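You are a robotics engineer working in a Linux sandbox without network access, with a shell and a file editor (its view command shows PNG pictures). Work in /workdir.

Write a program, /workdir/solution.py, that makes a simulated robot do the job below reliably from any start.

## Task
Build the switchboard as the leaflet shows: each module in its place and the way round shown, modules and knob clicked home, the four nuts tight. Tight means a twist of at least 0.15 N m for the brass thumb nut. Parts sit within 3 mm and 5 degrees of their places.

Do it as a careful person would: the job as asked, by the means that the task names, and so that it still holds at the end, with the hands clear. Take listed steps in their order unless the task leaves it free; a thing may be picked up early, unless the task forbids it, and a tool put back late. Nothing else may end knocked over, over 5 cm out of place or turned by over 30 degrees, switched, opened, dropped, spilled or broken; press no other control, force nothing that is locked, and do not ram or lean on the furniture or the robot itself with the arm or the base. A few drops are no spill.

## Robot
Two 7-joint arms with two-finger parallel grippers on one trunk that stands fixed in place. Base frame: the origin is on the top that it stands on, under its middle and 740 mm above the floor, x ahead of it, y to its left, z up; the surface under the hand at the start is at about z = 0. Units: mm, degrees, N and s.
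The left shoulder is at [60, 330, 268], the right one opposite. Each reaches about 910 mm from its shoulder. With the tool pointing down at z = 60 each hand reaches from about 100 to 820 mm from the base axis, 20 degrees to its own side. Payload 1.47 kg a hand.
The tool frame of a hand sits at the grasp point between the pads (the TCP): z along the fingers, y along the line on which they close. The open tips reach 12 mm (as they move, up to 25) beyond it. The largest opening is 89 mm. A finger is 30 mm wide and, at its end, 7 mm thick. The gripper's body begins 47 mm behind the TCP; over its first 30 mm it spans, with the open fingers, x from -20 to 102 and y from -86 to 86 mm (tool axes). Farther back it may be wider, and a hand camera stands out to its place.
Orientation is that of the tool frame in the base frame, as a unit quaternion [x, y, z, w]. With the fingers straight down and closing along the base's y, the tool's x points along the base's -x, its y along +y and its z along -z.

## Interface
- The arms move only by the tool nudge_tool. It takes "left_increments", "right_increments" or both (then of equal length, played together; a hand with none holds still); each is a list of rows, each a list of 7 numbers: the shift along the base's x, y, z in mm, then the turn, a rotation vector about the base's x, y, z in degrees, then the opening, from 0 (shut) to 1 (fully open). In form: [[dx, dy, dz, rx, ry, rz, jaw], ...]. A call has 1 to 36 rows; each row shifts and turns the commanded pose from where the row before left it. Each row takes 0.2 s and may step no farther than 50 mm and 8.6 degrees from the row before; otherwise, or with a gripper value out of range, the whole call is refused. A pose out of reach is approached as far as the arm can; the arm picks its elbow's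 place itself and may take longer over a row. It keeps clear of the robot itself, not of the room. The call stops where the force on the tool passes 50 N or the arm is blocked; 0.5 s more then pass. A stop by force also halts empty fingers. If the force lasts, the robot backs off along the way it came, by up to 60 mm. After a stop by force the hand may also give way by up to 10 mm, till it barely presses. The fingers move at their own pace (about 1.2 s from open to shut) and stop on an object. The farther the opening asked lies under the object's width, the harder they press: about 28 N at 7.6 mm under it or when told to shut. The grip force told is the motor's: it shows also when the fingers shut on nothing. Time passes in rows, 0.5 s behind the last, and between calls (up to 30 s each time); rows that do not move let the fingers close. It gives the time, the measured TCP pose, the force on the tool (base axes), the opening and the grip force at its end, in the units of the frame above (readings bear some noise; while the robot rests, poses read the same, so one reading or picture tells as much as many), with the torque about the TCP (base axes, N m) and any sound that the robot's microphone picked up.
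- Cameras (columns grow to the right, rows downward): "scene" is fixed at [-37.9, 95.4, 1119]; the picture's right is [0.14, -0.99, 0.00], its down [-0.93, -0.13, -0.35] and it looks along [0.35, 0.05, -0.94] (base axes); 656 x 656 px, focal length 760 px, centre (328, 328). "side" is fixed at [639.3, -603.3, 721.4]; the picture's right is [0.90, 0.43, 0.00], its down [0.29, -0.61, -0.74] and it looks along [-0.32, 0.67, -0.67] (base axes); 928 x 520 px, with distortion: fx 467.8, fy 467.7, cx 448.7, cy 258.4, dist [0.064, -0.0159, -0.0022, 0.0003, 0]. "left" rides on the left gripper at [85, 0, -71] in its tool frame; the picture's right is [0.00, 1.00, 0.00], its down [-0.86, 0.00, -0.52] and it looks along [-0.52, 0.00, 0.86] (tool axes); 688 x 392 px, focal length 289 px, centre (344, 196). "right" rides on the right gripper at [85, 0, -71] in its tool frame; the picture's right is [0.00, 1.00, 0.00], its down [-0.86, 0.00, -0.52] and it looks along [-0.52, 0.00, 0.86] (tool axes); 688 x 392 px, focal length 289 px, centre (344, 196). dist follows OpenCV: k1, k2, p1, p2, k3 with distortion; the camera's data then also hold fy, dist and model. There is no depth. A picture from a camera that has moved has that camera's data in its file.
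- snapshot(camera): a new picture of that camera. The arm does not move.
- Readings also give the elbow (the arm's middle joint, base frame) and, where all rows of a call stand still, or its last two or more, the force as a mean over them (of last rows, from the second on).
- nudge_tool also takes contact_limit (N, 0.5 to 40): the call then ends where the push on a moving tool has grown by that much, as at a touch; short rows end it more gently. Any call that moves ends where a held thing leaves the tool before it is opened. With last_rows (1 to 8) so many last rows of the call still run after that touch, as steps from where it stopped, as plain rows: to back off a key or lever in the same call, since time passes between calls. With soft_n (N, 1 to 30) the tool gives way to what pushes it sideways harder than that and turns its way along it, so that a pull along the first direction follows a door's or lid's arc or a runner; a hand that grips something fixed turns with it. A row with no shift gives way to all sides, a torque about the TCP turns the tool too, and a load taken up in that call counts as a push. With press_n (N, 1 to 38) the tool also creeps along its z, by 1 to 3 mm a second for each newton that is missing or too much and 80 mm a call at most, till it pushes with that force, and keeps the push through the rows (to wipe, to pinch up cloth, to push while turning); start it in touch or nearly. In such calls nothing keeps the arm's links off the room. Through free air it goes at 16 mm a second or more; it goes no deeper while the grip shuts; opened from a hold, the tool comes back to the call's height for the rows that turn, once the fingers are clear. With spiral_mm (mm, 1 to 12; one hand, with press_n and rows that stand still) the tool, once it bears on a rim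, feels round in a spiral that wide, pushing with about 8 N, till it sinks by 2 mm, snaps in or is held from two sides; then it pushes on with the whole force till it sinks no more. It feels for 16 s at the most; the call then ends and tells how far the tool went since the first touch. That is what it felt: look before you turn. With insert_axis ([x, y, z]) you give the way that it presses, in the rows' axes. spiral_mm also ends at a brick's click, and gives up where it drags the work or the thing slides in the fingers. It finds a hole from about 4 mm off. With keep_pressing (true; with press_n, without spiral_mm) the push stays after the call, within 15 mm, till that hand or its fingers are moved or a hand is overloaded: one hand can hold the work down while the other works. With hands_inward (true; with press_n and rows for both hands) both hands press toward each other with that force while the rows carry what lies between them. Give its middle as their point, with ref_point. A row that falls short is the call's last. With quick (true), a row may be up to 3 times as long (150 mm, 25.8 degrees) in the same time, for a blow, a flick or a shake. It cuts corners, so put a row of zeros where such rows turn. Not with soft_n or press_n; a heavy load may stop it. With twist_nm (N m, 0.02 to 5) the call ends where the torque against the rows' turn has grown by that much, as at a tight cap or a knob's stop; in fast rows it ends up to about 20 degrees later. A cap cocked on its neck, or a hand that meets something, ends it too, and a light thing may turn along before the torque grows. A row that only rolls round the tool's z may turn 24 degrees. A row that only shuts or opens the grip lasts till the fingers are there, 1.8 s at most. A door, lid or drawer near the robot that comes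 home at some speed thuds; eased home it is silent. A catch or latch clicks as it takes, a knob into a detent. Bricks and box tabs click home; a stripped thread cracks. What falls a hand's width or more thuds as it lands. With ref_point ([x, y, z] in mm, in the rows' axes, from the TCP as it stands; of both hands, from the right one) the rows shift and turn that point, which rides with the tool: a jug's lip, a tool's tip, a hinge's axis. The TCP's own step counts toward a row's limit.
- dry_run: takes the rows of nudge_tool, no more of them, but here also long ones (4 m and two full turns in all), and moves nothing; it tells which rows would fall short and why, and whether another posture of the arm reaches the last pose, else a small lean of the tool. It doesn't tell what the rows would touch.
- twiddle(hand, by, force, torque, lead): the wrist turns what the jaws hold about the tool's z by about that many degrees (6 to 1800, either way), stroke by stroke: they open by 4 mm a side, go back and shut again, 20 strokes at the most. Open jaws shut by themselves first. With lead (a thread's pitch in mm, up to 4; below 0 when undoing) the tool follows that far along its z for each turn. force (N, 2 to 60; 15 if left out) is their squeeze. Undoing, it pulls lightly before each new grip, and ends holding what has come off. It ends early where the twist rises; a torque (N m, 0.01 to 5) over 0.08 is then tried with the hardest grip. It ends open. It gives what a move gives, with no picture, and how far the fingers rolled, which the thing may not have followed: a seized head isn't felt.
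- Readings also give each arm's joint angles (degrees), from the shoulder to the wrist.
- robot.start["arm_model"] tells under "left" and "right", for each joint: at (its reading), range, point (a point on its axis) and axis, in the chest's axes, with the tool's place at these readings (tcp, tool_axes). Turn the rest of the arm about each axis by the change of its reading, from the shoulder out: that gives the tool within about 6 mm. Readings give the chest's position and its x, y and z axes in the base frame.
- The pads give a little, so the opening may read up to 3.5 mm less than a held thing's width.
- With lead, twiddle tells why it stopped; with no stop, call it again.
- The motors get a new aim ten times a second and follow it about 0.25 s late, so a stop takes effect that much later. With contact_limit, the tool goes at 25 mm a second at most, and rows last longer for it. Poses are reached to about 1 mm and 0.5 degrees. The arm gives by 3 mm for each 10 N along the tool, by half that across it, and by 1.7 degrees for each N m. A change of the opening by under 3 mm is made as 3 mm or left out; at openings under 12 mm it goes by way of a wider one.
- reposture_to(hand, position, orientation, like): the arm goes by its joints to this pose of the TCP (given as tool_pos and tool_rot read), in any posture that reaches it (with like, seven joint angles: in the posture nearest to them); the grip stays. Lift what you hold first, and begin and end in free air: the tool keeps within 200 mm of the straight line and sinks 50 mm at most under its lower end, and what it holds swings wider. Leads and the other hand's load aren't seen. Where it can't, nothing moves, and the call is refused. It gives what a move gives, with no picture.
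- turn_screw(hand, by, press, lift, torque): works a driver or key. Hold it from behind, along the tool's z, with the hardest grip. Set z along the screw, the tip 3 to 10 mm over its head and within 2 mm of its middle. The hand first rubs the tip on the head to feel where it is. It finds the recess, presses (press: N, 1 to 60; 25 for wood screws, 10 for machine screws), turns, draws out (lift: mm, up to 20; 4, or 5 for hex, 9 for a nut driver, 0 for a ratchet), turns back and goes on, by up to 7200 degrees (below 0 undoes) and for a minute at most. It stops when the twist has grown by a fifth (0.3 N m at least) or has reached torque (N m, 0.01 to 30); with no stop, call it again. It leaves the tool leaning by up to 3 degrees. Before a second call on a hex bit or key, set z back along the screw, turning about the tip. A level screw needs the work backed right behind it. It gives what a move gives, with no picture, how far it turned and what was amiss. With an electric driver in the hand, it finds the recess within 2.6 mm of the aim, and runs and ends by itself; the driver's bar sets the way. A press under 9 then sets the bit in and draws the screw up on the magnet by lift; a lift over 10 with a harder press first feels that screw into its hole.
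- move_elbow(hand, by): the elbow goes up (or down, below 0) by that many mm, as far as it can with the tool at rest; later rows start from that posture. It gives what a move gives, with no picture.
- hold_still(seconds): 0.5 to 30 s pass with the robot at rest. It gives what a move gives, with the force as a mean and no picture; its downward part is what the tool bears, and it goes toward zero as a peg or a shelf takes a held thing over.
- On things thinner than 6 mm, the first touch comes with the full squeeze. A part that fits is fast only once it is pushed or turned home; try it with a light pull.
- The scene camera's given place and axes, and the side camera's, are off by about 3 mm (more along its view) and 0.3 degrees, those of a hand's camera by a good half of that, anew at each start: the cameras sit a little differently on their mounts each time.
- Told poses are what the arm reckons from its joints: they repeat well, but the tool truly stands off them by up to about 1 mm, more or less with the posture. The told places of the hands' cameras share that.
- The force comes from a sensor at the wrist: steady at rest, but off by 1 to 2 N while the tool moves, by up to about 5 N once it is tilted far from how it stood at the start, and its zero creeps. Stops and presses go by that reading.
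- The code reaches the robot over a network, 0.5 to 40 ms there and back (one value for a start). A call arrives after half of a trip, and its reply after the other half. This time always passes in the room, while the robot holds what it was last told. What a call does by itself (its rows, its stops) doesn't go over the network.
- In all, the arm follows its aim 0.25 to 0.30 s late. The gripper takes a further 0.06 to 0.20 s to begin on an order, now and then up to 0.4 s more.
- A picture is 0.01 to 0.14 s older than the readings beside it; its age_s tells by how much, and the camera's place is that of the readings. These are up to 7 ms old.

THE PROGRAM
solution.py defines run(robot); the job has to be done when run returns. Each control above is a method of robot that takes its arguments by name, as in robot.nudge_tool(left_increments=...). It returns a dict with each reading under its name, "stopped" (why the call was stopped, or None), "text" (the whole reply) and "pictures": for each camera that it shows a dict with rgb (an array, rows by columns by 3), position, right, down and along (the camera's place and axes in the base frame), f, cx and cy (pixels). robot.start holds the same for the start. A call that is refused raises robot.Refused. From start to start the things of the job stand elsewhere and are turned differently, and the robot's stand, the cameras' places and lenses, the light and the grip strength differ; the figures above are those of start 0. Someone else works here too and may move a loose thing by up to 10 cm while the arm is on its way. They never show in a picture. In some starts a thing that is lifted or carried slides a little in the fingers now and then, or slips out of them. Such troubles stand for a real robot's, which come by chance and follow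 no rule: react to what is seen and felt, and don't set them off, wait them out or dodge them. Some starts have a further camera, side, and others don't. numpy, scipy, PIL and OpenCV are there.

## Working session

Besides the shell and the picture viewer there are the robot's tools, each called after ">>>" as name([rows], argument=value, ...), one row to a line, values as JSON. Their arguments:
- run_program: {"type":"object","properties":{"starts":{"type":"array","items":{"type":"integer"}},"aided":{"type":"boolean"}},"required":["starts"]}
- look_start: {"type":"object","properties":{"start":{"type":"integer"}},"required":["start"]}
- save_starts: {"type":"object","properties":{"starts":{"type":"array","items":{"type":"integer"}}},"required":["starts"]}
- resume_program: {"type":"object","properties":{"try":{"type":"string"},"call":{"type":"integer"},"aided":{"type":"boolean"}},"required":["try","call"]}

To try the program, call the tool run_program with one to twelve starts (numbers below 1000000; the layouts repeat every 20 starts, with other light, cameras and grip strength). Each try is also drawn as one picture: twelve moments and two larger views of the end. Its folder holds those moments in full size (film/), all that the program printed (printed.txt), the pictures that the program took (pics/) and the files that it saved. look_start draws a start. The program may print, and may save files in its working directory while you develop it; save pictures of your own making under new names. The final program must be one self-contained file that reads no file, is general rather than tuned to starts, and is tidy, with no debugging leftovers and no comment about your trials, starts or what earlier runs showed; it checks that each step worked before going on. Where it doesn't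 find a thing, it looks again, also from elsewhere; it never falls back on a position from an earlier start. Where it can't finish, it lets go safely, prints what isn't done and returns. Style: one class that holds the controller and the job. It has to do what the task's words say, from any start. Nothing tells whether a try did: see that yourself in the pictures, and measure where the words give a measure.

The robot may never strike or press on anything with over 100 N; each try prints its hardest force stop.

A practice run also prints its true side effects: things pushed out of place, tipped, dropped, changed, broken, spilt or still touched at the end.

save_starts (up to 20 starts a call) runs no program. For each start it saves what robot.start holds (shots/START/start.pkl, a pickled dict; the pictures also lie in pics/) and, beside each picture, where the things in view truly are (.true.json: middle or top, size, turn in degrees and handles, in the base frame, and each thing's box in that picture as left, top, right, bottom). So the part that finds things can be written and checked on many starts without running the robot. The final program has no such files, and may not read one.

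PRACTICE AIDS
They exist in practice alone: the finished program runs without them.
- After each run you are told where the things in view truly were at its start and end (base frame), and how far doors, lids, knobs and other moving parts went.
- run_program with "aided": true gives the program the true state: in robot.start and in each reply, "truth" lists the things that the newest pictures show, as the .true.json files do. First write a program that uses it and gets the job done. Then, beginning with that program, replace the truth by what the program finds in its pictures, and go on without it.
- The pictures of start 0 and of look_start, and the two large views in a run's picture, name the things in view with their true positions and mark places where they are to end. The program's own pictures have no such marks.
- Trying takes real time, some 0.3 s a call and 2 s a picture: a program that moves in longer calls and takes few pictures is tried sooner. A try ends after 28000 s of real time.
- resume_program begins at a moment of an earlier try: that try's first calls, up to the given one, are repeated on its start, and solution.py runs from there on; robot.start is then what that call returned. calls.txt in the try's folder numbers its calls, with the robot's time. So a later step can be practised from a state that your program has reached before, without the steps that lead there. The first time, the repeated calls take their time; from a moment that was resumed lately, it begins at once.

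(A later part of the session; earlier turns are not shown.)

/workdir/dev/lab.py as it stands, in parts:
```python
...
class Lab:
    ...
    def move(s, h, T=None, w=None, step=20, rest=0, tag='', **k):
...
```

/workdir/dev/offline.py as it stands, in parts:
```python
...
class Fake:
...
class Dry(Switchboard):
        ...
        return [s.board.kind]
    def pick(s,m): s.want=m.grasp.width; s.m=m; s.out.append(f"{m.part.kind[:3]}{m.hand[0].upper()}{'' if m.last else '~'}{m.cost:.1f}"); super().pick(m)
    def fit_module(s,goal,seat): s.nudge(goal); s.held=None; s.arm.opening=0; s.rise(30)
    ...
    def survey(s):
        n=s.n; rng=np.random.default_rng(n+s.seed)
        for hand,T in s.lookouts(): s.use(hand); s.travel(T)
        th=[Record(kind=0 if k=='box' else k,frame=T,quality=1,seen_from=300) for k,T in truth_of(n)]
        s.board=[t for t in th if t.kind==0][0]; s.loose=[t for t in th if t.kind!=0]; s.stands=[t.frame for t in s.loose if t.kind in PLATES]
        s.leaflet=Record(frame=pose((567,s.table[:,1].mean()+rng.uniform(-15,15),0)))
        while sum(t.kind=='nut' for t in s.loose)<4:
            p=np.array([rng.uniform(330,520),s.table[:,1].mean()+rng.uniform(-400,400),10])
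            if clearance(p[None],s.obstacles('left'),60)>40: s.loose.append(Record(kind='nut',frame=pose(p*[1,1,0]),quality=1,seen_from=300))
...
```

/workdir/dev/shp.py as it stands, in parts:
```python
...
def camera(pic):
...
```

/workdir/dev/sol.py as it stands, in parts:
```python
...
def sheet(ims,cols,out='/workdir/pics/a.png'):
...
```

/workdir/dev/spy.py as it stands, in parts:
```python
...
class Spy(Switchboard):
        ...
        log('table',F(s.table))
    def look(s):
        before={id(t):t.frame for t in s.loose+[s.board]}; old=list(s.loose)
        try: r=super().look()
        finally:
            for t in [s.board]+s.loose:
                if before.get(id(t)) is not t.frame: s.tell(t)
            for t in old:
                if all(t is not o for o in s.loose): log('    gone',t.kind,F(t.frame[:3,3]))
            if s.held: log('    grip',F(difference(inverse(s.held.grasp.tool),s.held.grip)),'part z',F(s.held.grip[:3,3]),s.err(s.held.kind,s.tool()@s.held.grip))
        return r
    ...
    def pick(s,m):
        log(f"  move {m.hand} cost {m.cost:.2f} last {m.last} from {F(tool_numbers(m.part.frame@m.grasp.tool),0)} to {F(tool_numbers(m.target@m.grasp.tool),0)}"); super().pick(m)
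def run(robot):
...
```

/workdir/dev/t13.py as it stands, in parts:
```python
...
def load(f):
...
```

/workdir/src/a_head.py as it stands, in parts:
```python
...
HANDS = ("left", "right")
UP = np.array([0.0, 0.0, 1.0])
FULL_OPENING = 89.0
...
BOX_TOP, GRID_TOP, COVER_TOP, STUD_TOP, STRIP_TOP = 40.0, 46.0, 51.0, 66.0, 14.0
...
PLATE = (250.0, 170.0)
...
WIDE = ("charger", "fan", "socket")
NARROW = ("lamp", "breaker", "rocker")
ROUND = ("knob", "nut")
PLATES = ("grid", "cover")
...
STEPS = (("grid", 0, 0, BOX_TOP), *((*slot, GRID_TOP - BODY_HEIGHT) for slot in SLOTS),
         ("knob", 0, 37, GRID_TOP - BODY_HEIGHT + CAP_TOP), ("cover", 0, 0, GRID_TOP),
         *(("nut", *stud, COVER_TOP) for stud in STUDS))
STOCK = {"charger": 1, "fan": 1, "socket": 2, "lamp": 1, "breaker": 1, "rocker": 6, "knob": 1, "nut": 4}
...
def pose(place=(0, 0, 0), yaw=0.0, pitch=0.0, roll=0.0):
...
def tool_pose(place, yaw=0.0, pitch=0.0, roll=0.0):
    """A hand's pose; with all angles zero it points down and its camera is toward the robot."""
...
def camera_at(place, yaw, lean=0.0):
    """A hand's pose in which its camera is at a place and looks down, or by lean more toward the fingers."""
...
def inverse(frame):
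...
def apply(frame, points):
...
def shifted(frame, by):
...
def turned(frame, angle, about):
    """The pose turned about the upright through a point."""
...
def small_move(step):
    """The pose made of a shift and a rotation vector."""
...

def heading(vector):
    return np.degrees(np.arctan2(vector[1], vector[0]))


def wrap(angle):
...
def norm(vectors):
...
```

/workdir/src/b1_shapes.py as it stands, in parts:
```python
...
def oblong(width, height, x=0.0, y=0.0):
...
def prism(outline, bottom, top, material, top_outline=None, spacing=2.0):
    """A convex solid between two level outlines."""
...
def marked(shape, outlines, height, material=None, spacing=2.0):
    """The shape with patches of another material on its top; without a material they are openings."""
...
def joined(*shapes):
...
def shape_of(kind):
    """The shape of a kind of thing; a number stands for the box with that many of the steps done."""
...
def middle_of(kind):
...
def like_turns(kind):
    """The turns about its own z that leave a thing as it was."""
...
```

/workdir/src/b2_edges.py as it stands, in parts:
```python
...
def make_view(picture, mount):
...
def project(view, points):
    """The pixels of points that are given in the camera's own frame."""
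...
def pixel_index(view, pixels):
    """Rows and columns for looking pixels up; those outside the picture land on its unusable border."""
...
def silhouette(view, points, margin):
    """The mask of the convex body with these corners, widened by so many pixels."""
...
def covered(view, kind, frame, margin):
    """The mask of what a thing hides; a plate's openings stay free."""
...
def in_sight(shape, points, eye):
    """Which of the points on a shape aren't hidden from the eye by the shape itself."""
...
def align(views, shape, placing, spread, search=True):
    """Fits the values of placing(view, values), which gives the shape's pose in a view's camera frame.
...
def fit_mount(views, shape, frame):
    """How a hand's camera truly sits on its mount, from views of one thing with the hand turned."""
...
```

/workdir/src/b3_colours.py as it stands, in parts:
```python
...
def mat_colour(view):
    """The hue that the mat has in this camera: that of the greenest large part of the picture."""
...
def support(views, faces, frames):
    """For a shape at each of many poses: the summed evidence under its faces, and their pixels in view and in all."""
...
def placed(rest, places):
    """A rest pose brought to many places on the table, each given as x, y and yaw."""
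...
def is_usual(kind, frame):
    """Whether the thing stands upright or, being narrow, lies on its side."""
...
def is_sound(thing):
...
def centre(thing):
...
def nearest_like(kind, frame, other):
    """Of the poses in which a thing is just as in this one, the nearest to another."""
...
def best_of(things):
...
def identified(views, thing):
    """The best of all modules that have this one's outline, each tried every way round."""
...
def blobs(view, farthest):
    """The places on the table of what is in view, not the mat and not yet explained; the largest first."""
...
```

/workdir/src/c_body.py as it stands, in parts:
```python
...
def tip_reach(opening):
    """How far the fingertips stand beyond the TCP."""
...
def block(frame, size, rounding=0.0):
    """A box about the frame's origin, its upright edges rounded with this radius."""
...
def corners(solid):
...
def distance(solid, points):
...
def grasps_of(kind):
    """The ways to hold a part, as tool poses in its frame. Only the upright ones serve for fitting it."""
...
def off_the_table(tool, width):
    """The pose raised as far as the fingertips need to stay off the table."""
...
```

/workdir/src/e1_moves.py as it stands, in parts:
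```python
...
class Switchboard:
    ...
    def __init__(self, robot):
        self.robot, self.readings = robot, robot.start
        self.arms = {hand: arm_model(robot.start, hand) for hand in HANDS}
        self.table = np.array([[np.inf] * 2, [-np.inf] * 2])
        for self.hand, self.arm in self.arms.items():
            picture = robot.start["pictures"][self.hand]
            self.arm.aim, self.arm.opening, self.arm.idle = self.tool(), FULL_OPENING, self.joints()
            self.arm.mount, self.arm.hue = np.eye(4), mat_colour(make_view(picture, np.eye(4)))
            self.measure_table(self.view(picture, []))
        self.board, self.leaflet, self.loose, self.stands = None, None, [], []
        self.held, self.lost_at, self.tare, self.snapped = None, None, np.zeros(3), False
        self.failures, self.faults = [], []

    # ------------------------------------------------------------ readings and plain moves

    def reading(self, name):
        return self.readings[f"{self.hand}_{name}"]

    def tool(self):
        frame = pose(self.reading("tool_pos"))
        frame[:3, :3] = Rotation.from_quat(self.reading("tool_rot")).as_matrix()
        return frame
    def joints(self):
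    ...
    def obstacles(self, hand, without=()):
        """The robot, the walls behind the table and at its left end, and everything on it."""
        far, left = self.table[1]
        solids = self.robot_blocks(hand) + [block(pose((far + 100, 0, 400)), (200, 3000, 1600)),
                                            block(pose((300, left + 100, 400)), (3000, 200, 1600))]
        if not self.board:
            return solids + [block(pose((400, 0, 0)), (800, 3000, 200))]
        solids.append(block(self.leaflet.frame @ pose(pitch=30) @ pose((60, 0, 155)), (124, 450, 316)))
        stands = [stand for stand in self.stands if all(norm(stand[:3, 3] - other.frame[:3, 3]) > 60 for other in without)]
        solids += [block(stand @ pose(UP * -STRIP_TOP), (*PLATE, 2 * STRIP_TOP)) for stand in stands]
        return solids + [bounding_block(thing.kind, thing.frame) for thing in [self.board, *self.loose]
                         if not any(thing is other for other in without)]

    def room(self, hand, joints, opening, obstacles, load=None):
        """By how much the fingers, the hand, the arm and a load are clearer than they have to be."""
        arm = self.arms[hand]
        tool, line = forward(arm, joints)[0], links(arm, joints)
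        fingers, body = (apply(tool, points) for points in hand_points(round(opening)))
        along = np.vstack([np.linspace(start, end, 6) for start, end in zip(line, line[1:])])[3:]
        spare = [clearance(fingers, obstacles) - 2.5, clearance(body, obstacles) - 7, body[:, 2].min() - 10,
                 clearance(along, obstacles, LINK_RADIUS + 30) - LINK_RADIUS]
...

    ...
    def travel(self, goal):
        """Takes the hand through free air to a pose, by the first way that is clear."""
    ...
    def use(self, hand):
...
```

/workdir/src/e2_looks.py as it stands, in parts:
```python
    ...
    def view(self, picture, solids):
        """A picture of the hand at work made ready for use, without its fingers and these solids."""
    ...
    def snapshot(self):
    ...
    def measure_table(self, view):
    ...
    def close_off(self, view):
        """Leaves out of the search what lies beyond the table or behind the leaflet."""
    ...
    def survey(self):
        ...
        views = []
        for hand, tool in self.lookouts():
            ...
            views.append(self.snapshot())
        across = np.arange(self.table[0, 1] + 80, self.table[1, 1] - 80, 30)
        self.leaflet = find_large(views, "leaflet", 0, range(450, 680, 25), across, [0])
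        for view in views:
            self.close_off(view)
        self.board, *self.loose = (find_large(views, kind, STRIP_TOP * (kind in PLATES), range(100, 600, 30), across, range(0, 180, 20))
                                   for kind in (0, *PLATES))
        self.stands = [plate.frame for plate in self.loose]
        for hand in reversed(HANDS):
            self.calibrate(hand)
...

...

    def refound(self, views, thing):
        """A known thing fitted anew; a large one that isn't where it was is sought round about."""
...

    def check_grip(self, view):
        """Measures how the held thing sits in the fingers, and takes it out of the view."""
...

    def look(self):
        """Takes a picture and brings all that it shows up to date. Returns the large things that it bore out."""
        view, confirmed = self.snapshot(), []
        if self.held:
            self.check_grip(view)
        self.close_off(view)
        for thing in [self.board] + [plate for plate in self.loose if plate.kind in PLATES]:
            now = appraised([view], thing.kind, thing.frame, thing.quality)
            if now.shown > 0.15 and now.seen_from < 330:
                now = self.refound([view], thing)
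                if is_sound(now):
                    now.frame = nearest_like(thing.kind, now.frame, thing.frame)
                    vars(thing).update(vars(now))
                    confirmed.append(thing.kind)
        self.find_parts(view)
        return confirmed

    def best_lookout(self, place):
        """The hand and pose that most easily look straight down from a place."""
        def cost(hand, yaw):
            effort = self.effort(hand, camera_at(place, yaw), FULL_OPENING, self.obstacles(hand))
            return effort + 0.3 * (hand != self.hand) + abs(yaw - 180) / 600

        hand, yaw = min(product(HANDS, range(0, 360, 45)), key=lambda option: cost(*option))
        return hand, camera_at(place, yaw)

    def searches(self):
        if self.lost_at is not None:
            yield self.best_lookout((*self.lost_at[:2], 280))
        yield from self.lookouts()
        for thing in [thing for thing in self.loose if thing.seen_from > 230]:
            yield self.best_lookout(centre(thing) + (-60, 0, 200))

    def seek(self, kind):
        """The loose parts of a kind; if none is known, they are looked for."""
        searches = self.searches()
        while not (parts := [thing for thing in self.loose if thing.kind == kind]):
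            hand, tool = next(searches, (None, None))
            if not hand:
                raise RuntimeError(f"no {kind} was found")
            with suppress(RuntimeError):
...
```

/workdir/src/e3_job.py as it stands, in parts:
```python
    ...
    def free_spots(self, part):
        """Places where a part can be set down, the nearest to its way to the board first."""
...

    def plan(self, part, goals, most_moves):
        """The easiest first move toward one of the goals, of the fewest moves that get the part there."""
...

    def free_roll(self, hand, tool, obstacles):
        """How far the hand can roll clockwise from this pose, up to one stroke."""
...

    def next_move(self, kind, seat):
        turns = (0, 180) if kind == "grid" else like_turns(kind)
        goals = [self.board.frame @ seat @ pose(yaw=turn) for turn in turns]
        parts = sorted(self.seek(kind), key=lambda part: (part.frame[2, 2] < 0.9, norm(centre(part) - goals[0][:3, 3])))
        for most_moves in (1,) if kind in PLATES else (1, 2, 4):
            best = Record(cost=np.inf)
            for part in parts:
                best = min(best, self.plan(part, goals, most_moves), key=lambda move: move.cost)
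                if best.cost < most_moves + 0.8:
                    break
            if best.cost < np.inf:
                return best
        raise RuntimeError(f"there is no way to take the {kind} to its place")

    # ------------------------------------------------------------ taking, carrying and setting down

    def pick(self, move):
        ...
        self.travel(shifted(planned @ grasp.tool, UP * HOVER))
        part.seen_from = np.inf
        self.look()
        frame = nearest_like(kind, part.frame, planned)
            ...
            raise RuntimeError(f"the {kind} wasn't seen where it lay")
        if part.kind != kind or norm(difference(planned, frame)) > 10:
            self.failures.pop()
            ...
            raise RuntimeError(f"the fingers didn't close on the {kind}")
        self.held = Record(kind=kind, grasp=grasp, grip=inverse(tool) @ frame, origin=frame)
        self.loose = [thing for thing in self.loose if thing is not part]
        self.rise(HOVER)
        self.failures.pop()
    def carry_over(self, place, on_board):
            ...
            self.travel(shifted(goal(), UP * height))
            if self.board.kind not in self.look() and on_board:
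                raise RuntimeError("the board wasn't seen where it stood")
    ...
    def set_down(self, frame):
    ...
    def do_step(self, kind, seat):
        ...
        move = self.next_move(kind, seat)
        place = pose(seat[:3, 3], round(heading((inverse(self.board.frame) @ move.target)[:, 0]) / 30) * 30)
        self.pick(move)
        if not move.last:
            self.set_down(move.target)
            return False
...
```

View /workdir/pics/a.png

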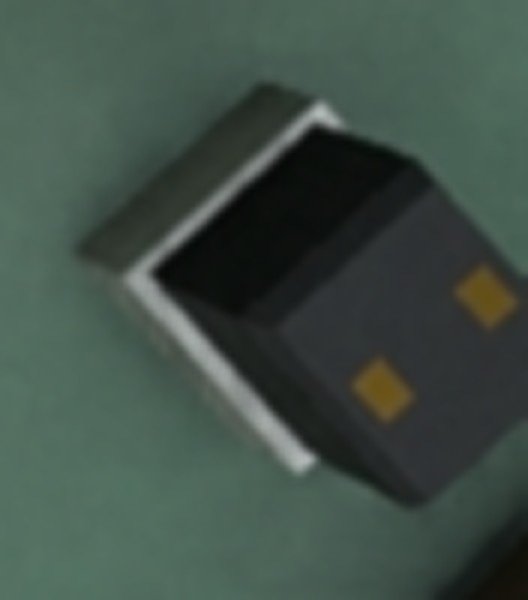

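```bash
cd /workdir/dev; cat > t14.py <<'E'
from t13 import *
def rect(v,T,z,W=130,H=90,k=2.5):
    xs,ys=np.meshgrid(np.arange(-W,W,1/k),np.arange(H,-H,-1/k)); P=apply(inverse(v.camera)@T,np.dstack([xs,ys,xs*0+z])); q=project(v,P).astype(np.float32)
    im=cv2.remap(v.rgb,q[...,0],q[...,1],cv2.INTER_CUBIC).clip(0,255).astype(np.uint8)[:,:,::-1].copy()
    for x in range(-120,121,20): cv2.line(im,(int((x+W)*k),0),(int((x+W)*k),12 if x else 30),(0,255,255))
    for y in range(-80,81,20): cv2.line(im,(0,int((H-y)*k)),(12 if y else 30,int((H-y)*k)),(0,255,255))
    return im,(q[...,0]>0)&(q[...,0]<688)&(q[...,1]>0)&(q[...,1]<392)
if __name__=='__main__':
    T=pose((284.1,526.4,0),-95.6); out=[]
    for f in sorted(glob.glob('/workdir/runs/018_start0/pics/*left.png'))[9:22]:
        v=make_view(load(f),small_move([1.28,-0.07,-4.73,-0.02,-0.08,-0.10])); im,m=rect(v,T,14)
        out.append((m.mean(),f,im))
    out.sort(key=lambda o:-o[0]); print([(round(o[0],2),o[1][-12:]) for o in out]); sheet([o[2] for o in out[:2]],2)
E
python3 t14.py
```

```text
[(np.float64(1.0), '251_left.png'), (np.float64(0.97), '253_left.png'), (np.float64(0.94), '275_left.png'), (np.float64(0.77), '271_left.png'), (np.float64(0.45), '249_left.png'), (np.float64(0.45), '189_left.png'), (np.float64(0.39), '255_left.png'), (np.float64(0.26), '160_left.png'), (np.float64(0.1), '273_left.png'), (np.float64(0.0), '196_left.png'), (np.float64(0.0), '052_left.png'), (np.float64(0.0), '167_left.png'), (np.float64(0.0), '277_left.png')]
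```

View /workdir/pics/a.png

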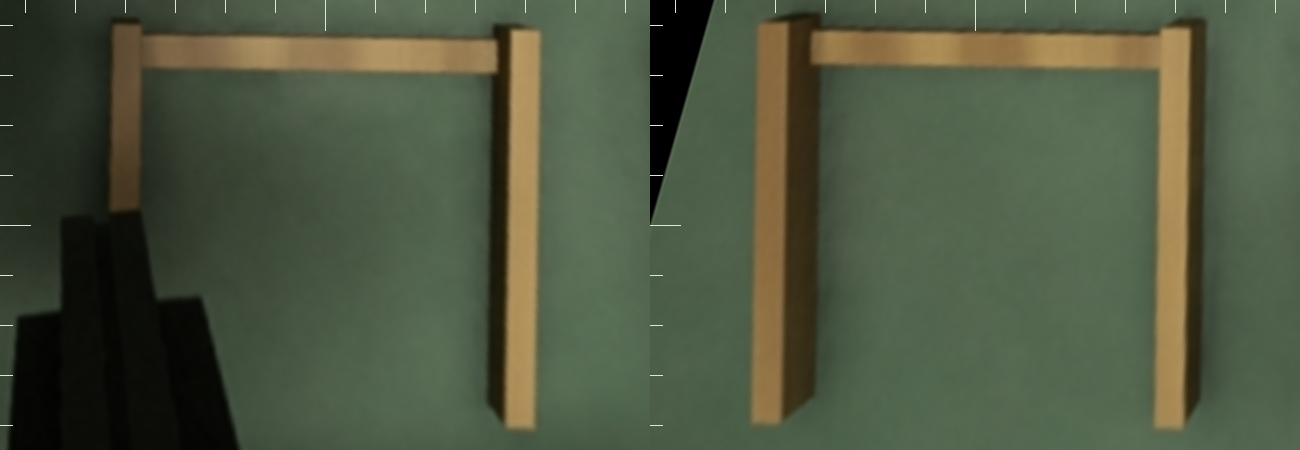

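```bash
cd /workdir; cp -r src /tmp/src_v1; python3 - <<'E'
def sub(p,a,b,c=None):
    s=open(p).read()
    if c is None:
        assert s.count(a)==1,(p,a,s.count(a)); s=s.replace(a,b)
    else:
        i=s.index(a); j=s.index(b,i) if b else len(s); s=s[:i]+c+s[j:]
    open(p,'w').write(s)
import pickle
open('dev/ed.py','w').write('''def sub(p,a,b,c=None):
    p='/workdir/src/'+p+'.py' if '/' not in p else p
    s=open(p).read()
    if c is None:
        assert s.count(a)==1,(p,a,s.count(a)); s=s.replace(a,b)
    else:
        i=s.index(a); j=s.index(b,i) if b else len(s); s=s[:i]+c+s[j:]
    open(p,'w').write(s)
''')
E
cd dev; python3 - <<'E'
from ed import sub
# ---- head
sub('a_head','from itertools import product\n','from heapq import heappop, heappush\nfrom itertools import count, product\n')
sub('a_head','LINK_RADIUS = 62.0\n','''LINK_RADIUS = 62.0
# The shifts and turns that are open to a thing which lies flat, and to one which lies anyhow.
FLAT, ANYHOW = np.array([1, 1, 0, 0, 0, 1]), np.ones(6)
''')
sub('a_head','def difference(start, end):','''def stepped(frames, steps, middle):
    """Each of the poses after each of the steps: a shift, and a rotation vector about the thing's middle."""
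    result = np.repeat(frames[:, None], len(steps), 1)
    result[..., :3, :3] = Rotation.from_rotvec(steps[:, 3:], degrees=True).as_matrix() @ result[..., :3, :3]
    result[..., :3, 3] += steps[:, :3] + (frames[:, None, :3, :3] - result[..., :3, :3]) @ middle
    return result


def difference(start, end):''')
# ---- shapes
sub('b1_shapes','''    """The shape with patches of another material on its top; without a material they are openings."""
    edges, faces = list(shape.edges), shape.faces.copy()''','''    """The shape with patches of another material on a level face; without a material they are openings."""
    edges, faces = list(shape.edges), shape.faces.copy()
    normal = UP if height == shape.corners[:, 2].max() else -UP''')
sub('b1_shapes','border[i], (UP, UP), spacing)]','border[i], (normal, normal), spacing)]')
sub('b1_shapes','''    parts = [prism(oblong(body - 4.6, 33.8), 0, 3, "black", oblong(body, 38.4)),
''','''    back = prism(oblong(body - 4.6, 33.8), 0, 3, "black", oblong(body, 38.4))
    parts = [marked(back, [oblong(8, 7, 0, y) for y in (-11, 11)], 0, "brass"),
''')
sub('b1_shapes','''        return joined(marked(prism(oblong(*PLATE), 0, thickness, material, spacing=5), holes, thickness, spacing=5))
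''','''        plate = marked(prism(oblong(*PLATE), 0, thickness, material, spacing=5), holes, thickness, spacing=5)
        bars = ((250, 27.7, 0, 0), (250, 24.9, 0, 72.6), (250, 24.9, 0, -72.6), (34.5, 170, 107.8, 0), (34.5, 170, -107.8, 0))
        if kind == "cover":
            plate.solids = [prism(oblong(*bar), 0, thickness, material, spacing=50).solids[0] for bar in bars]
        return joined(plate)
''')
sub('b1_shapes','''    points = shape_of(kind).corners
    middle, planes''','''    if kind not in STOCK:
        return [pose()]
    points = shape_of(kind).corners
    middle, planes''')
# ---- edges
sub('b2_edges','def slid(frame, values):','def fit_in_hand','''def fit_in_place(views, kind, frame, spread):
    """A thing's pose after shifts and turns of about these spreads; those without a spread are left out."""
    def shoved(values):
        return stepped(frame[None], (values @ np.eye(6)[spread > 0])[None], middle_of(kind))[0, 0]

    values, quality = align(views, shape_of(kind), lambda view, v: inverse(view.camera) @ shoved(v), spread[spread > 0])
    return shoved(values), quality


''')
sub('b2_edges','def fit_mount(views',None,'''def fit_mount(views, shape, frame):
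    """How a hand's camera truly sits on its mount, from views of one level thing with the hand turned."""
    def slid(values):
        return frame @ pose((*values[:2], 0), values[2])

    values, quality = align(views, shape, lambda view, v: inverse(view.camera @ small_move(v[3:])) @ slid(v),
                            (2, 2, 0.5, 2, 2, 4, 0.25, 0.25, 0.25), search=False)
    return slid(values), small_move(values[3:]), quality
''')
sub('b2_edges','''                               (slack, 0.8''','''                            (slack, 0.8''')
# ---- colours
sub('b3_colours','''        layer[:] =''','''        elif material == "brass":
            alike = np.maximum(alike, 0.7 * (features[..., 2] > 0.8) * (features[..., 0] > 0.18))
        layer[:] =''')
sub('b3_colours','def placed(rest, places):','def is_usual','''def placed(frame, places, yaws):
    """A pose over the origin, brought to each of the places with each of the turns."""
    steps = np.array([[*place, 0, 0, yaw] for yaw in yaws for place in places], float)
    return stepped(frame[None], steps, inverse(frame)[:3, 3])[0].reshape(len(yaws), -1, 4, 4)


def climb(views, kind, frames, steps, keep, samples):
    """Moves each guess toward better support, in ever smaller steps, and keeps the best of them."""
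    faces = shape_of(kind).faces
    faces = faces[:samples] * np.r_[np.ones(6), max(1, len(faces) / samples), 1]
    moves = np.vstack([np.zeros(6), np.diag(steps)[steps > 0], -np.diag(steps)[steps > 0]])
    for scale, share in ((1, 1), (1, 1), (1, 0.6), (0.6, 0.6), (0.6, 0.6), (0.4, 0.6), (0.25, 0.6), (0.15, 0)):
        for _ in range(len(moves) // 6):
            tries = stepped(frames, scale * moves, middle_of(kind))
            scores = support(views, faces, tries.reshape(-1, 4, 4))[0].reshape(len(frames), -1)
            frames = tries[np.arange(len(frames)), scores.argmax(1)]
        order = np.argsort(-scores.max(1))[:max(keep, int(len(frames) * share))]
        frames, best = frames[order], scores[order].max(1)
    return list(zip(best, frames))


''')
sub('b3_colours','def appraised(views','def is_sound','''def seen_faces(view, kind, frame):
    shape, eye = shape_of(kind), apply(inverse(frame), view.camera[:3, 3])
    faces = shape.faces[((eye - shape.faces[:, :3]) * shape.faces[:, 3:6]).sum(1) > 0]
    return faces[in_sight(shape, faces[:, :3], eye)]


def discounted(view, things):
    """The view, in which the colours that known things have speak for nothing else."""
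    evidence = view.evidence.copy()
    for thing in things:
        faces = seen_faces(view, thing.kind, thing.frame)
        pixels = project(view, apply(inverse(view.camera) @ thing.frame, faces[:, :3]))
        for material in set(faces[:, 7].astype(int)):
            mask = np.zeros_like(view.usable)
            mask[pixel_index(view, pixels[faces[:, 7] == material])] = 1
            np.minimum(evidence[material], 0, out=evidence[material], where=cv2.dilate(mask, np.ones((9, 9), np.uint8)) > 0)
    return Record(**{**vars(view), "evidence": evidence})


def appraised(views, kind, frame, quality):
    """A thing at this pose, with how well its colours bear it out and how much of it is shown."""
    evidence, shown, whole = sum(support([view], seen_faces(view, kind, frame), frame[None])[:, 0] for view in views)
    return Record(kind=kind, frame=frame, quality=quality, match=evidence / (shown + 1), shown=shown / (whole + 1),
                  score=evidence * quality * (1 if is_usual(kind, frame) else 0.65),
                  seen_from=min(norm(view.camera[:3, 3] - frame[:3, 3]) for view in views))


def judged(views, kind, frame, shift, turn, freedom=FLAT):
    return appraised(views, kind, *fit_in_place(views, kind, frame, np.repeat([shift, turn], 3) * freedom))


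''')
sub('b3_colours','def identified(views','def blobs','''def identified(views, thing):
    """The best of all modules that have this one's outline, each tried every way round."""
    thing = judged(views, thing.kind, thing.frame, 3, 6 if thing.kind in STOCK else 1.5)
    if thing.kind not in WIDE + NARROW:
        return thing
    kinds = WIDE if thing.kind in WIDE else NARROW
    turns = range(0, 360, 90 if thing.kind in WIDE and abs(thing.frame[2, 2]) > 0.9 else 180)
    return best_of(judged(views, kind, thing.frame @ pose(yaw=turn), 1, 1.5) for kind in kinds for turn in turns)


def recognise(views, place):
    """The small part that best explains what the views show at this place on the table."""
    guesses = []
    for kind in STOCK:
        for rest in rests_of(kind):
            yaws = [0] if kind in ROUND and abs(rest[2, 2]) > 0.9 else range(0, 360, 30)
            starts = placed(rest, [place * (1, 1, 0)], yaws)[:, 0]
            score, frame = climb(views, kind, starts, np.repeat([5, 12], 3) * FLAT, 1, 260)[0]
            guesses.append((score * (1 if is_usual(kind, rest) else 0.75), kind, frame))
    things = []
    for _, kind, frame in sorted(guesses, key=lambda guess: -guess[0])[:7]:
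        things += [judged(views, kind, turned(frame, turn, apply(frame, middle_of(kind))), 3, 6) for turn in (0, 180)]
    return identified(views, best_of(things))


def search(views, kind, places, yaws, freedom=FLAT):
    """The poses that best explain a thing of known kind, which rests near one of the places and turns."""
    faces, starts = shape_of(kind).faces[:120], []
    for frames in (frames for rest in rests_of(kind) for frames in placed(rest, places, yaws)):
        starts += list(frames[np.argsort(-support(views, faces, frames)[0])[:3]])
    steps, keep, samples = ((4, 10), 10, 260) if kind in STOCK else ((12, 6), 3, 1500)
    return [frame for _, frame in climb(views, kind, np.array(starts), np.repeat(steps, 3) * freedom, keep, samples)]


def find_large(views, kind, places, yaws=range(0, 180, 20), freedom=FLAT):
    """The box, a plate or the leaflet."""
    turns = (0,) if kind in (0, "cover", "leaflet") else (0, 180)
    return best_of(judged(views, kind, frame @ pose(yaw=turn), 5, 2, freedom)
                   for frame in search(views, kind, places, yaws, freedom) for turn in turns)


def find_askew(views, kind, places, known):
    """A thing that has fallen, and may lie at any tilt on the known ones."""
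    telling = [discounted(view, known) for view in views]
    if kind in PLATES:
        found = find_large(telling, kind, places, range(0, 180, 15), ANYHOW)
    else:
        turns = [0] if kind in ROUND else range(0, 360, 90 if kind in WIDE else 180)
        found = best_of(judged(telling, kind, frame @ pose(yaw=turn), 2.5, 6, ANYHOW)
                        for frame in search(telling, kind, places, range(0, 360, 30), ANYHOW) for turn in turns)
    return judged(views, kind, found.frame, 1.5, 3 if kind in STOCK else 1, ANYHOW)


''')
# ---- body
sub('c_body','def block(frame','def corners','''def block(frame, size, rounding=0.0, pieces=()):
    """A box about the frame's origin, its upright edges rounded with this radius; it may hold convex pieces."""
    half = np.array(size, float) / 2
    return Record(frame=frame, back=inverse(frame), half=half, rounding=rounding, radius=norm(half), pieces=pieces)


def bounding_block(kind, frame):
    shape = shape_of(kind)
    size = np.ptp(shape.corners, axis=0)
    pieces = [] if kind in STOCK else [planes @ inverse(frame) for planes in shape.solids]
    return block(frame @ pose(shape.corners.min(0) + size / 2), size, size[0] / 2 if kind in ROUND else 0, pieces)


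def stand_blocks(plate):
    """The two strips on which a plate lies, and the low tie that joins them at one end or the other."""
    foot = shifted(plate, UP * -STRIP_TOP)
    return [block(foot @ pose(np.multiply(place, side)), size) for side in (-1, 1)
            for place, size in (((80, 0, 0), (18, 166, 2 * STRIP_TOP)), ((0, 72, 0), (160, 20, 6)))]


''')
sub('c_body','''    return norm(over.clip(0)) + over.max(1).clip(None, 0)
''','''    gaps = norm(over.clip(0)) + over.max(1).clip(None, 0)
    if solid.pieces and (near := gaps < 18).any():
        finer = np.min([(points[near] @ planes[:, :3].T + planes[:, 3]).max(1) for planes in solid.pieces], axis=0)
        gaps[near] = np.maximum(gaps[near], finer.clip(None, 18))
    return gaps
''')
sub('c_body','''    # Each hold is''','def off_the_table','''    # Each hold is the fingers' lean from the part's z, and the x and z of the middle of their tips.
    holds = {"knob": ((0, 0, 5), (60, -4.2, 14.5), (90, -5, 8), (130, -8.5, 3), (180, 0, 11)),
             "nut": ((0, 0, 11), (60, -1, 15.5), (71, -4, 15), (130, -8.5, 9), (180, 0, 20))}.get(
        kind, ((0, 0, 21), (60, -2.9, 19), (83, -4.5, 22.5), (41, 0, 17), (23, 4.2, 16.3), (106, -3.8, 26.2),
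               (130, -4, 14.5), (180, 0, 25), (83, 3, 22.5)))
    grasps, height = [], shape_of(kind).corners[:, 2].max()

    def add(tips, flip, width, cost, fits=False):
        for aside in (0, -8, 8):
            grasps.append(Record(tool=tips @ tool_pose(UP * tip_reach(width), flip) @ pose((aside, 0, 0)), width=width,
                                 opening=round(width) + 13, cost=cost + abs(aside) / 8, fits=fits and not aside))

    for side in range(0, 360, 30 if kind in ROUND else 90):
        across = kind not in ROUND and side % 180 > 0
        width = {"knob": 25.6, "nut": 21.6}.get(kind, 22 if across and kind in NARROW else 44.6)
        for rank, (lean, x, z) in enumerate(holds):
            for flip in (0, 180) if lean % 180 else (0,):
                add(pose(yaw=side) @ pose((x, 0, z), pitch=lean), flip, width, 0.06 * rank + 0.2 * across, not (lean or across))
        for flip in (-90, 90):
            add(pose(yaw=side) @ pose((-2, 0, height / 2), pitch=90), flip, height, 1.5)
    return grasps


def is_workable(tool):
    """Whether the hand leans no farther than it can work."""
    return abs(tool[2, 1]) < 0.55 and tool[2, 2] < -0.45 and tool[2, 0] > -0.68


''')
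E
```

```text
(no output)
```

```bash
cd /workdir/dev; python3 - <<'E'
from ed import sub
sub('e1_moves','        self.table = np.array([[np.inf]','    # ------------------------------------------------------------ readings','''        self.table = np.array([[np.inf] * 2, [-np.inf] * 2])
        for hand, arm in self.arms.items():
            self.hand, self.arm, picture = hand, arm, robot.start["pictures"][hand]
            arm.aim, arm.opening, arm.idle = self.tool(), FULL_OPENING, self.joints()
            arm.mount, arm.hue = np.eye(4), mat_colour(make_view(picture, np.eye(4)))
            self.measure_table(self.view(picture, []))
        self.board, self.leaflet, self.loose, self.stands = None, None, [], []
        self.held, self.fallen, self.lost_at = None, None, np.array([400.0, 0, 0])
        self.tare, self.snapped, self.failures, self.faults = np.zeros(3), False, [], []

''')
sub('e1_moves','        stands = [stand for','    def room','''        return solids + self.stands + [bounding_block(thing.kind, thing.frame) for thing in [self.board, *self.loose]
                                       if not any(thing is other for other in without)]

''')
sub('e2_looks','        across = np.arange','        for hand in reversed','''        across = np.arange(self.table[0, 1] + 80, self.table[1, 1] - 80, 30)
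        self.leaflet = find_large(views, "leaflet", list(product(range(450, 680, 25), across, [0])), [0])
        for view in views:
            self.close_off(view)
        self.board, *self.loose = (find_large(views, kind, list(product(range(100, 600, 30), across, [height])))
                                   for kind, height in ((0, 0), ("grid", STRIP_TOP), ("cover", STRIP_TOP)))
        self.stands = [solid for plate in self.loose for solid in stand_blocks(plate.frame)]
''')
sub('e2_looks','    def refound(','    def check_grip','''    def large_things(self):
        return [thing for thing in [self.board, *self.loose] if thing.kind not in STOCK]

    def forget(self, thing):
        self.loose, self.lost_at = [other for other in self.loose if other is not thing], centre(thing)

    def refound(self, views, thing):
        """A known thing fitted anew; a large one that isn't where it was is sought round about."""
        found = judged(views, thing.kind, thing.frame, 3, 4) if thing is self.fallen else identified(views, thing)
        if thing.kind not in STOCK and not is_sound(found):
            found = best_of([found, find_large(views, thing.kind, thing.frame[:3, 3] + lattice(120, 30))])
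        return found

    def follow_up(self, view, thing):
        """Fits a small part anew if the view shows it well; forgets it if it is gone."""
        now = appraised([view], thing.kind, thing.frame, thing.quality)
        if now.shown > 0.6 and now.seen_from < 450 and (now.match < 0.4 or now.seen_from < max(230, 0.8 * thing.seen_from)):
            now = self.refound([view], thing)
            if is_sound(now):
                vars(thing).update(vars(now))
            elif now.match < 0.4:
                return self.forget(thing)
        view.open[covered(view, thing.kind, thing.frame, 5)] = 0

    def find_parts(self, view):
        """Brings the list of small parts up to date with what a view shows."""
        parts = sorted((thing for thing in self.loose if thing.kind in STOCK),
                       key=lambda thing: norm(centre(thing) - view.camera[:3, 3]))
        if any(thing is self.fallen for thing in parts):
            self.follow_up(view, self.fallen)
        for solid in self.stands + [bounding_block(thing.kind, thing.frame) for thing in self.large_things()]:
            view.open[silhouette(view, corners(solid).clip((-np.inf, -np.inf, 0)), 4)] = 0
        for thing in parts:
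            if thing is not self.fallen:
                self.follow_up(view, thing)
        tried = []
        while places := [place for place in blobs(view, 450) if all(norm(place - other) > 20 for other in tried)]:
            tried.append(places[0])
            thing = recognise([view], places[0])
            if is_sound(thing) and thing.shown > 0.7:
                self.loose = [other for other in self.loose if norm(centre(other) - centre(thing)) > 20] + [thing]
                view.open[covered(view, thing.kind, thing.frame, 5)] = 0

''')
sub('e2_looks','    def look(self)',None,'''    def look(self):
        """Takes a picture and brings all that it shows up to date; what it bore out gets a new seen_from."""
        view = self.snapshot()
        if self.held:
            self.check_grip(view)
        self.close_off(view)
        for thing in self.large_things():
            now = appraised([view], thing.kind, thing.frame, thing.quality)
            if now.shown > 0.15 and now.seen_from < 330:
                now = self.refound([view], thing)
                if is_sound(now):
                    now.frame = nearest_like(thing.kind, now.frame, thing.frame)
                    vars(thing).update(vars(now))
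        self.find_parts(Record(**{**vars(view), "open": view.open.copy()}))
        return view

    def confirms(self, thing):
        """Looks, and says whether that showed the thing."""
        thing.seen_from = np.inf
        self.look()
        return thing.seen_from < np.inf

    def look_round(self, place, height):
        """Two views down on a place from different sides, by the hand that gets them more easily."""
        options = []
        for hand in HANDS:
            obstacles = self.obstacles(hand)
            tools = {yaw: camera_at(apply(pose((*place[:2], height), yaw), (60, 0, 0)), yaw) for yaw in range(0, 360, 45)}
            costs = {yaw: self.effort(hand, tool, self.arms[hand].opening, obstacles) for yaw, tool in tools.items()}
            options += [(costs[a] + costs[b] + 0.3 * (hand != self.hand) - abs(wrap(a - b)) / 900, hand, tools[a], tools[b])
                        for a, b in product(tools, tools) if abs(wrap(a - b)) >= 90]
        _, hand, *tools = min(options, key=lambda option: option[0])
        self.use(hand)
        for tool in tools:
            self.travel(tool)
            yield self.look()

    def parts(self, kind):
        return [thing for thing in self.loose if thing.kind == kind]

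    def is_missing(self, kind):
        return len(self.parts(kind)) < sum(other == kind for other, *_ in STEPS[self.board.kind:])

    def inspect(self, kind, place):
        """Looks round a place for a missing part; if it isn't flat on the table, then lying anyhow, far and near."""
        for height, reach in ((280, 150), (220, 20)):
            views = []
            for view in self.look_round(place, height):
                if not self.is_missing(kind):
                    return
                views.append(view)
            for view, thing in product(views, self.loose):
                if thing.kind in STOCK:
                    view.open[covered(view, thing.kind, thing.frame, 1)] = 0
            places = place * (1, 1, 0) + lattice(reach, 10 if kind in STOCK else 20)
            for thing in self.large_things():
                beneath = distance(bounding_block(thing.kind, thing.frame), places + UP * 17) < 0
                places[beneath, 2] = 50 if thing is self.board else 19
            found = find_askew(views, kind, places, self.large_things())
            if not is_sound(found):
                return
            place = centre(found)
        self.fallen = found
        self.loose.append(found)

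    def seek(self, kind):
        """The loose parts of a kind. While one is missing the table is searched, outward from where it was lost."""
        right, left = self.table[:, 1]
        stations = [self.lost_at, *map(np.array, product((200, 400, 600), np.linspace(right + 150, left - 150, 5), [0]))]
        for place in sorted(stations, key=lambda place: norm(place - stations[0])):
            if self.is_missing(kind):
                for thing in self.loose:
                    thing.seen_from = np.inf
                with suppress(RuntimeError, self.robot.Refused):
                    self.inspect(kind, place)
        if not self.parts(kind):
            raise RuntimeError(f"no {kind} was found")
        return self.parts(kind)
''')
sub('a_head','def heading(vector)','''def lattice(reach, spacing):
    """Level offsets in a square pattern, out to this distance."""
    steps = np.arange(-reach, reach + 1, spacing)
    offsets = np.array(list(product(steps, steps, [0.0])))
    return offsets[norm(offsets) < 1.2 * reach]


def heading(vector)''')
sub('e3_job','    def plan(self','    def free_roll','''    def grasp_effort(self, step, kind, obstacles):
        """How hard it is to have the hand at a step's place, with the part held as the step has it."""
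        tool = step.frame @ step.grasp.tool
        raised = off_the_table(tool, step.grasp.width)
        slack = 5 if kind in PLATES else 12 if step.stage == "put" and step.frame[2, 2] < 0.9 else 0.5
        if raised[2, 3] - tool[2, 3] > slack:
            return np.inf
        effort = self.effort(step.hand, raised, step.grasp.opening, obstacles) + abs(tool[2, 1])
        if kind == "nut" and step.stage == "fit" and effort < np.inf:
            effort += 150 / (self.free_roll(step.hand, tool, obstacles) + 1e-9) - 1
        return effort

    def steps_after(self, step, part, goals, spots):
        """What can follow a step: each with its stage, hand, grasp, pose, extra cost, and the least moves still left."""
        if step.stage == "put":
            for hand, grasp in product(HANDS, grasps_of(part.kind)):
                if is_workable(step.frame @ grasp.tool):
                    left = 1 if grasp.fits else 2 + (grasp.tool[2, 2] > -0.45) + (grasp.tool[2, 2] > 0.9)
                    yield "pick", hand, grasp, step.frame, grasp.cost + 0.1 * (hand != step.hand), left
            return
        for goal in goals if step.grasp.fits else ():
            yield "fit", step.hand, step.grasp, goal, 1, 0
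        for rest in rests_of(part.kind) if part.kind in STOCK else ():
            if is_workable(rest @ step.grasp.tool):
                frames = placed(rest, [spot * (1, 1, 0) for _, spot in spots], range(0, 360, 30))
                for (extra, _), frame in ((spot, frame) for row in frames for spot, frame in zip(spots, row)):
                    yield ("put", step.hand, step.grasp, frame, 1 + extra + 0.2 * (not is_usual(part.kind, rest)),
                           1 + (rest[2, 2] < 0.9) + (rest[2, 2] < -0.5))

    def plan(self, part, goals):
        """The first of the easiest moves that take a part to one of the goals, or None.

        The search goes best first over picks and puts, and works out a step's effort only when its turn comes.
        """
        obstacles = {(hand, last): self.obstacles(hand, [part, self.board] if last else [part])
                     for hand, last in product(HANDS, (False, True))}
        spots, order, reached = self.free_spots(part), count(), set()
        queue = [(0, -1, Record(stage="put", hand=self.hand, frame=part.frame, cost=0, effort=0, first=None, key=0))]
        while queue:
            rank, _, step = heappop(queue)
            if step.key in reached:
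                continue
            if step.effort is None:
                step.effort = self.grasp_effort(step, part.kind, obstacles[step.hand, step.stage == "fit"])
                if step.effort < np.inf:
                    heappush(queue, (rank + step.effort - 0.15, next(order), step))
                continue
            reached.add(step.key)
            if step.stage == "fit":
                return Record(part=part, whole_cost=step.cost + step.effort, **vars(step.first or step))
            for stage, hand, grasp, frame, extra, left in self.steps_after(step, part, goals, spots):
                key = (hand, id(grasp)) if stage == "pick" else (stage, frame.round(1).tobytes())
                new = Record(stage=stage, hand=hand, grasp=grasp, frame=frame, cost=step.cost + step.effort + extra,
                             effort=None, first=step.first or (step if step.stage == "put" and step.key else None), key=key)
                heappush(queue, (new.cost + 1.3 * left + 0.15, next(order), new))
        return None

''')
sub('e3_job','    def next_move(','    # ------------------------------------------------------------ taking','''    def next_move(self, kind, seat):
        """The move to make with a part of this kind: a fallen one comes first, then the one that is easiest to fit."""
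        parts, moves = self.seek(kind), []
        goals = [self.board.frame @ seat @ pose(yaw=turn) for turn in ((0, 180) if kind == "grid" else like_turns(kind))]
        parts.sort(key=lambda part: (part is not self.fallen, part.frame[2, 2] < 0.9, norm(centre(part) - goals[0][:3, 3])))
        for part in parts:
            if move := self.plan(part, goals):
                if part is self.fallen or move.whole_cost < (1.8 if part.frame[2, 2] > 0.9 else 2.8):
                    return move
                moves.append(move)
        if not moves:
            raise RuntimeError(f"there is no way to take the {kind} to its place")
        return min(moves, key=lambda move: move.whole_cost)

''')
sub('e3_job','        part.seen_from = np.inf\n','        if part.kind != kind','''        if not self.confirms(part):
            self.forget(part)
            raise RuntimeError(f"the {kind} wasn't seen where it lay")
        frame = nearest_like(kind, part.frame, planned)
''')
sub('e3_job','''grip=inverse(tool) @ frame, origin=frame)
        self.loose = [thing for thing in self.loose if thing is not part]
''','''grip=inverse(tool) @ frame, origin=frame)
        self.forget(part)
''')
sub('e3_job','''            if self.board.kind not in self.look() and on_board:''','''            if not self.confirms(self.board) and on_board:''')
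sub('e3_job','''@ move.target)[:, 0]) / 30) * 30)''','''@ move.frame)[:, 0]) / 30) * 30)''')
sub('e3_job','''        if not move.last:
            self.set_down(move.target)''','''        if move.stage == "put":
            self.set_down(move.frame)''')
sub('./offline.py','''    def look(s):
        for t in s.loose: t.seen_from=100
        return [s.board.kind]''','''    def look(s):
        for t in s.loose+[s.board]: t.seen_from=100''')
sub('./offline.py',"""{'' if m.last else '~'}{m.cost:.1f}""","""{'' if m.stage=='fit' else '~'}{m.whole_cost:.1f}""")
sub('./offline.py',"s.stands=[t.frame for t in s.loose if t.kind in PLATES]","s.stands=[b for t in s.loose if t.kind in PLATES for b in stand_blocks(t.frame)]")
sub('./spy.py','''cost {m.cost:.2f} last {m.last}''','''cost {m.whole_cost:.2f} {m.stage}''')
sub('./spy.py','''m.target@m.grasp.tool''','''m.frame@m.grasp.tool''')
E
export OMP_NUM_THREADS=1 OPENBLAS_NUM_THREADS=1; time timeout 500 python3 offline.py 0 3
```

```text
real	8m20.006s
user	0m0.268s
sys	0m0.059s
```

```bash
cd /workdir/dev; pkill -f offline.py; cat > prof.py <<'E'
from offline import *
import cProfile,pstats,signal
def stop(*a): raise KeyboardInterrupt
signal.signal(signal.SIGALRM,stop); signal.alarm(int(sys.argv[2]))
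n=int(sys.argv[1]); d=Dry(Fake(n)); d.n=n; d.seed=0; d.out=[]
p=cProfile.Profile()
try: p.runcall(d.build)
except KeyboardInterrupt:
    import traceback; print(''.join(l for l in traceback.format_exc().splitlines(True) if 'File' in l))
print(d.out); pstats.Stats(p).sort_stats('cumtime').print_stats(22)
E
export OMP_NUM_THREADS=1 OPENBLAS_NUM_THREADS=1; python3 prof.py 0 60 | cut -c1-150 | grep -v '^$'
```

```text
  File "/workdir/dev/prof.py", line 7, in <module>
  File "<string>", line 1525, in build
  File "<string>", line 1505, in do_step
  File "<string>", line 1334, in next_move
  File "<string>", line 1312, in plan
  File "<string>", line 1278, in steps_after
  File "<string>", line 845, in is_workable
  File "/workdir/dev/prof.py", line 3, in stop
['griL2.5', 'chaL1.5', 'fanR1.1', 'socL1.6', 'socL1.6', 'lamL~2.3', 'lamR1.1', 'breL~2.9', 'breL1.6', 'rocL~2.4', 'rocR1.1', 'rocL~2.7', 'rocR1.1', 'r
         56322146 function calls (56322099 primitive calls) in 59.795 seconds
   Ordered by: cumulative time
   List reduced from 376 to 22 due to restriction <22>
   ncalls  tottime  percall  cumtime  percall filename:lineno(function)
       26    0.001    0.000   85.019    3.270 <string>:1503(do_step)
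       28    0.895    0.032   81.271    2.903 <string>:1291(plan)
       26    0.032    0.001   50.347    1.936 <string>:1328(next_move)
    34867    0.106    0.000   40.582    0.001 <string>:1262(grasp_effort)
     8360    0.076    0.000   39.975    0.005 <string>:958(effort)
    11174    0.221    0.000   31.794    0.003 <string>:948(room)
    34473    1.396    0.000   28.839    0.001 <string>:710(clearance)
   229777    3.867    0.000   21.543    0.000 <string>:699(distance)
    11431    1.212    0.000   15.588    0.001 <string>:768(posture)
  3438146   13.063    0.000   13.063    0.000 {method 'reduce' of 'numpy.ufunc' objects}
  1844916    1.146    0.000   11.504    0.000 <string>:142(norm)
   776263    0.292    0.000    8.013    0.000 {method 'max' of 'numpy.ndarray' objects}
       73    0.002    0.000    7.795    0.107 <string>:1009(travel)
       76    0.009    0.000    7.478    0.098 <string>:984(is_clear)
    87859    4.649    0.000    6.318    0.000 <string>:757(forward)
      274    0.007    0.000    5.176    0.019 <string>:937(obstacles)
     3090    0.029    0.000    5.017    0.002 <string>:675(bounding_block)
    61586    1.233    0.000    4.869    0.000 <string>:121(difference)
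       28    0.008    0.000    4.842    0.173 <string>:264(shape_of)
```

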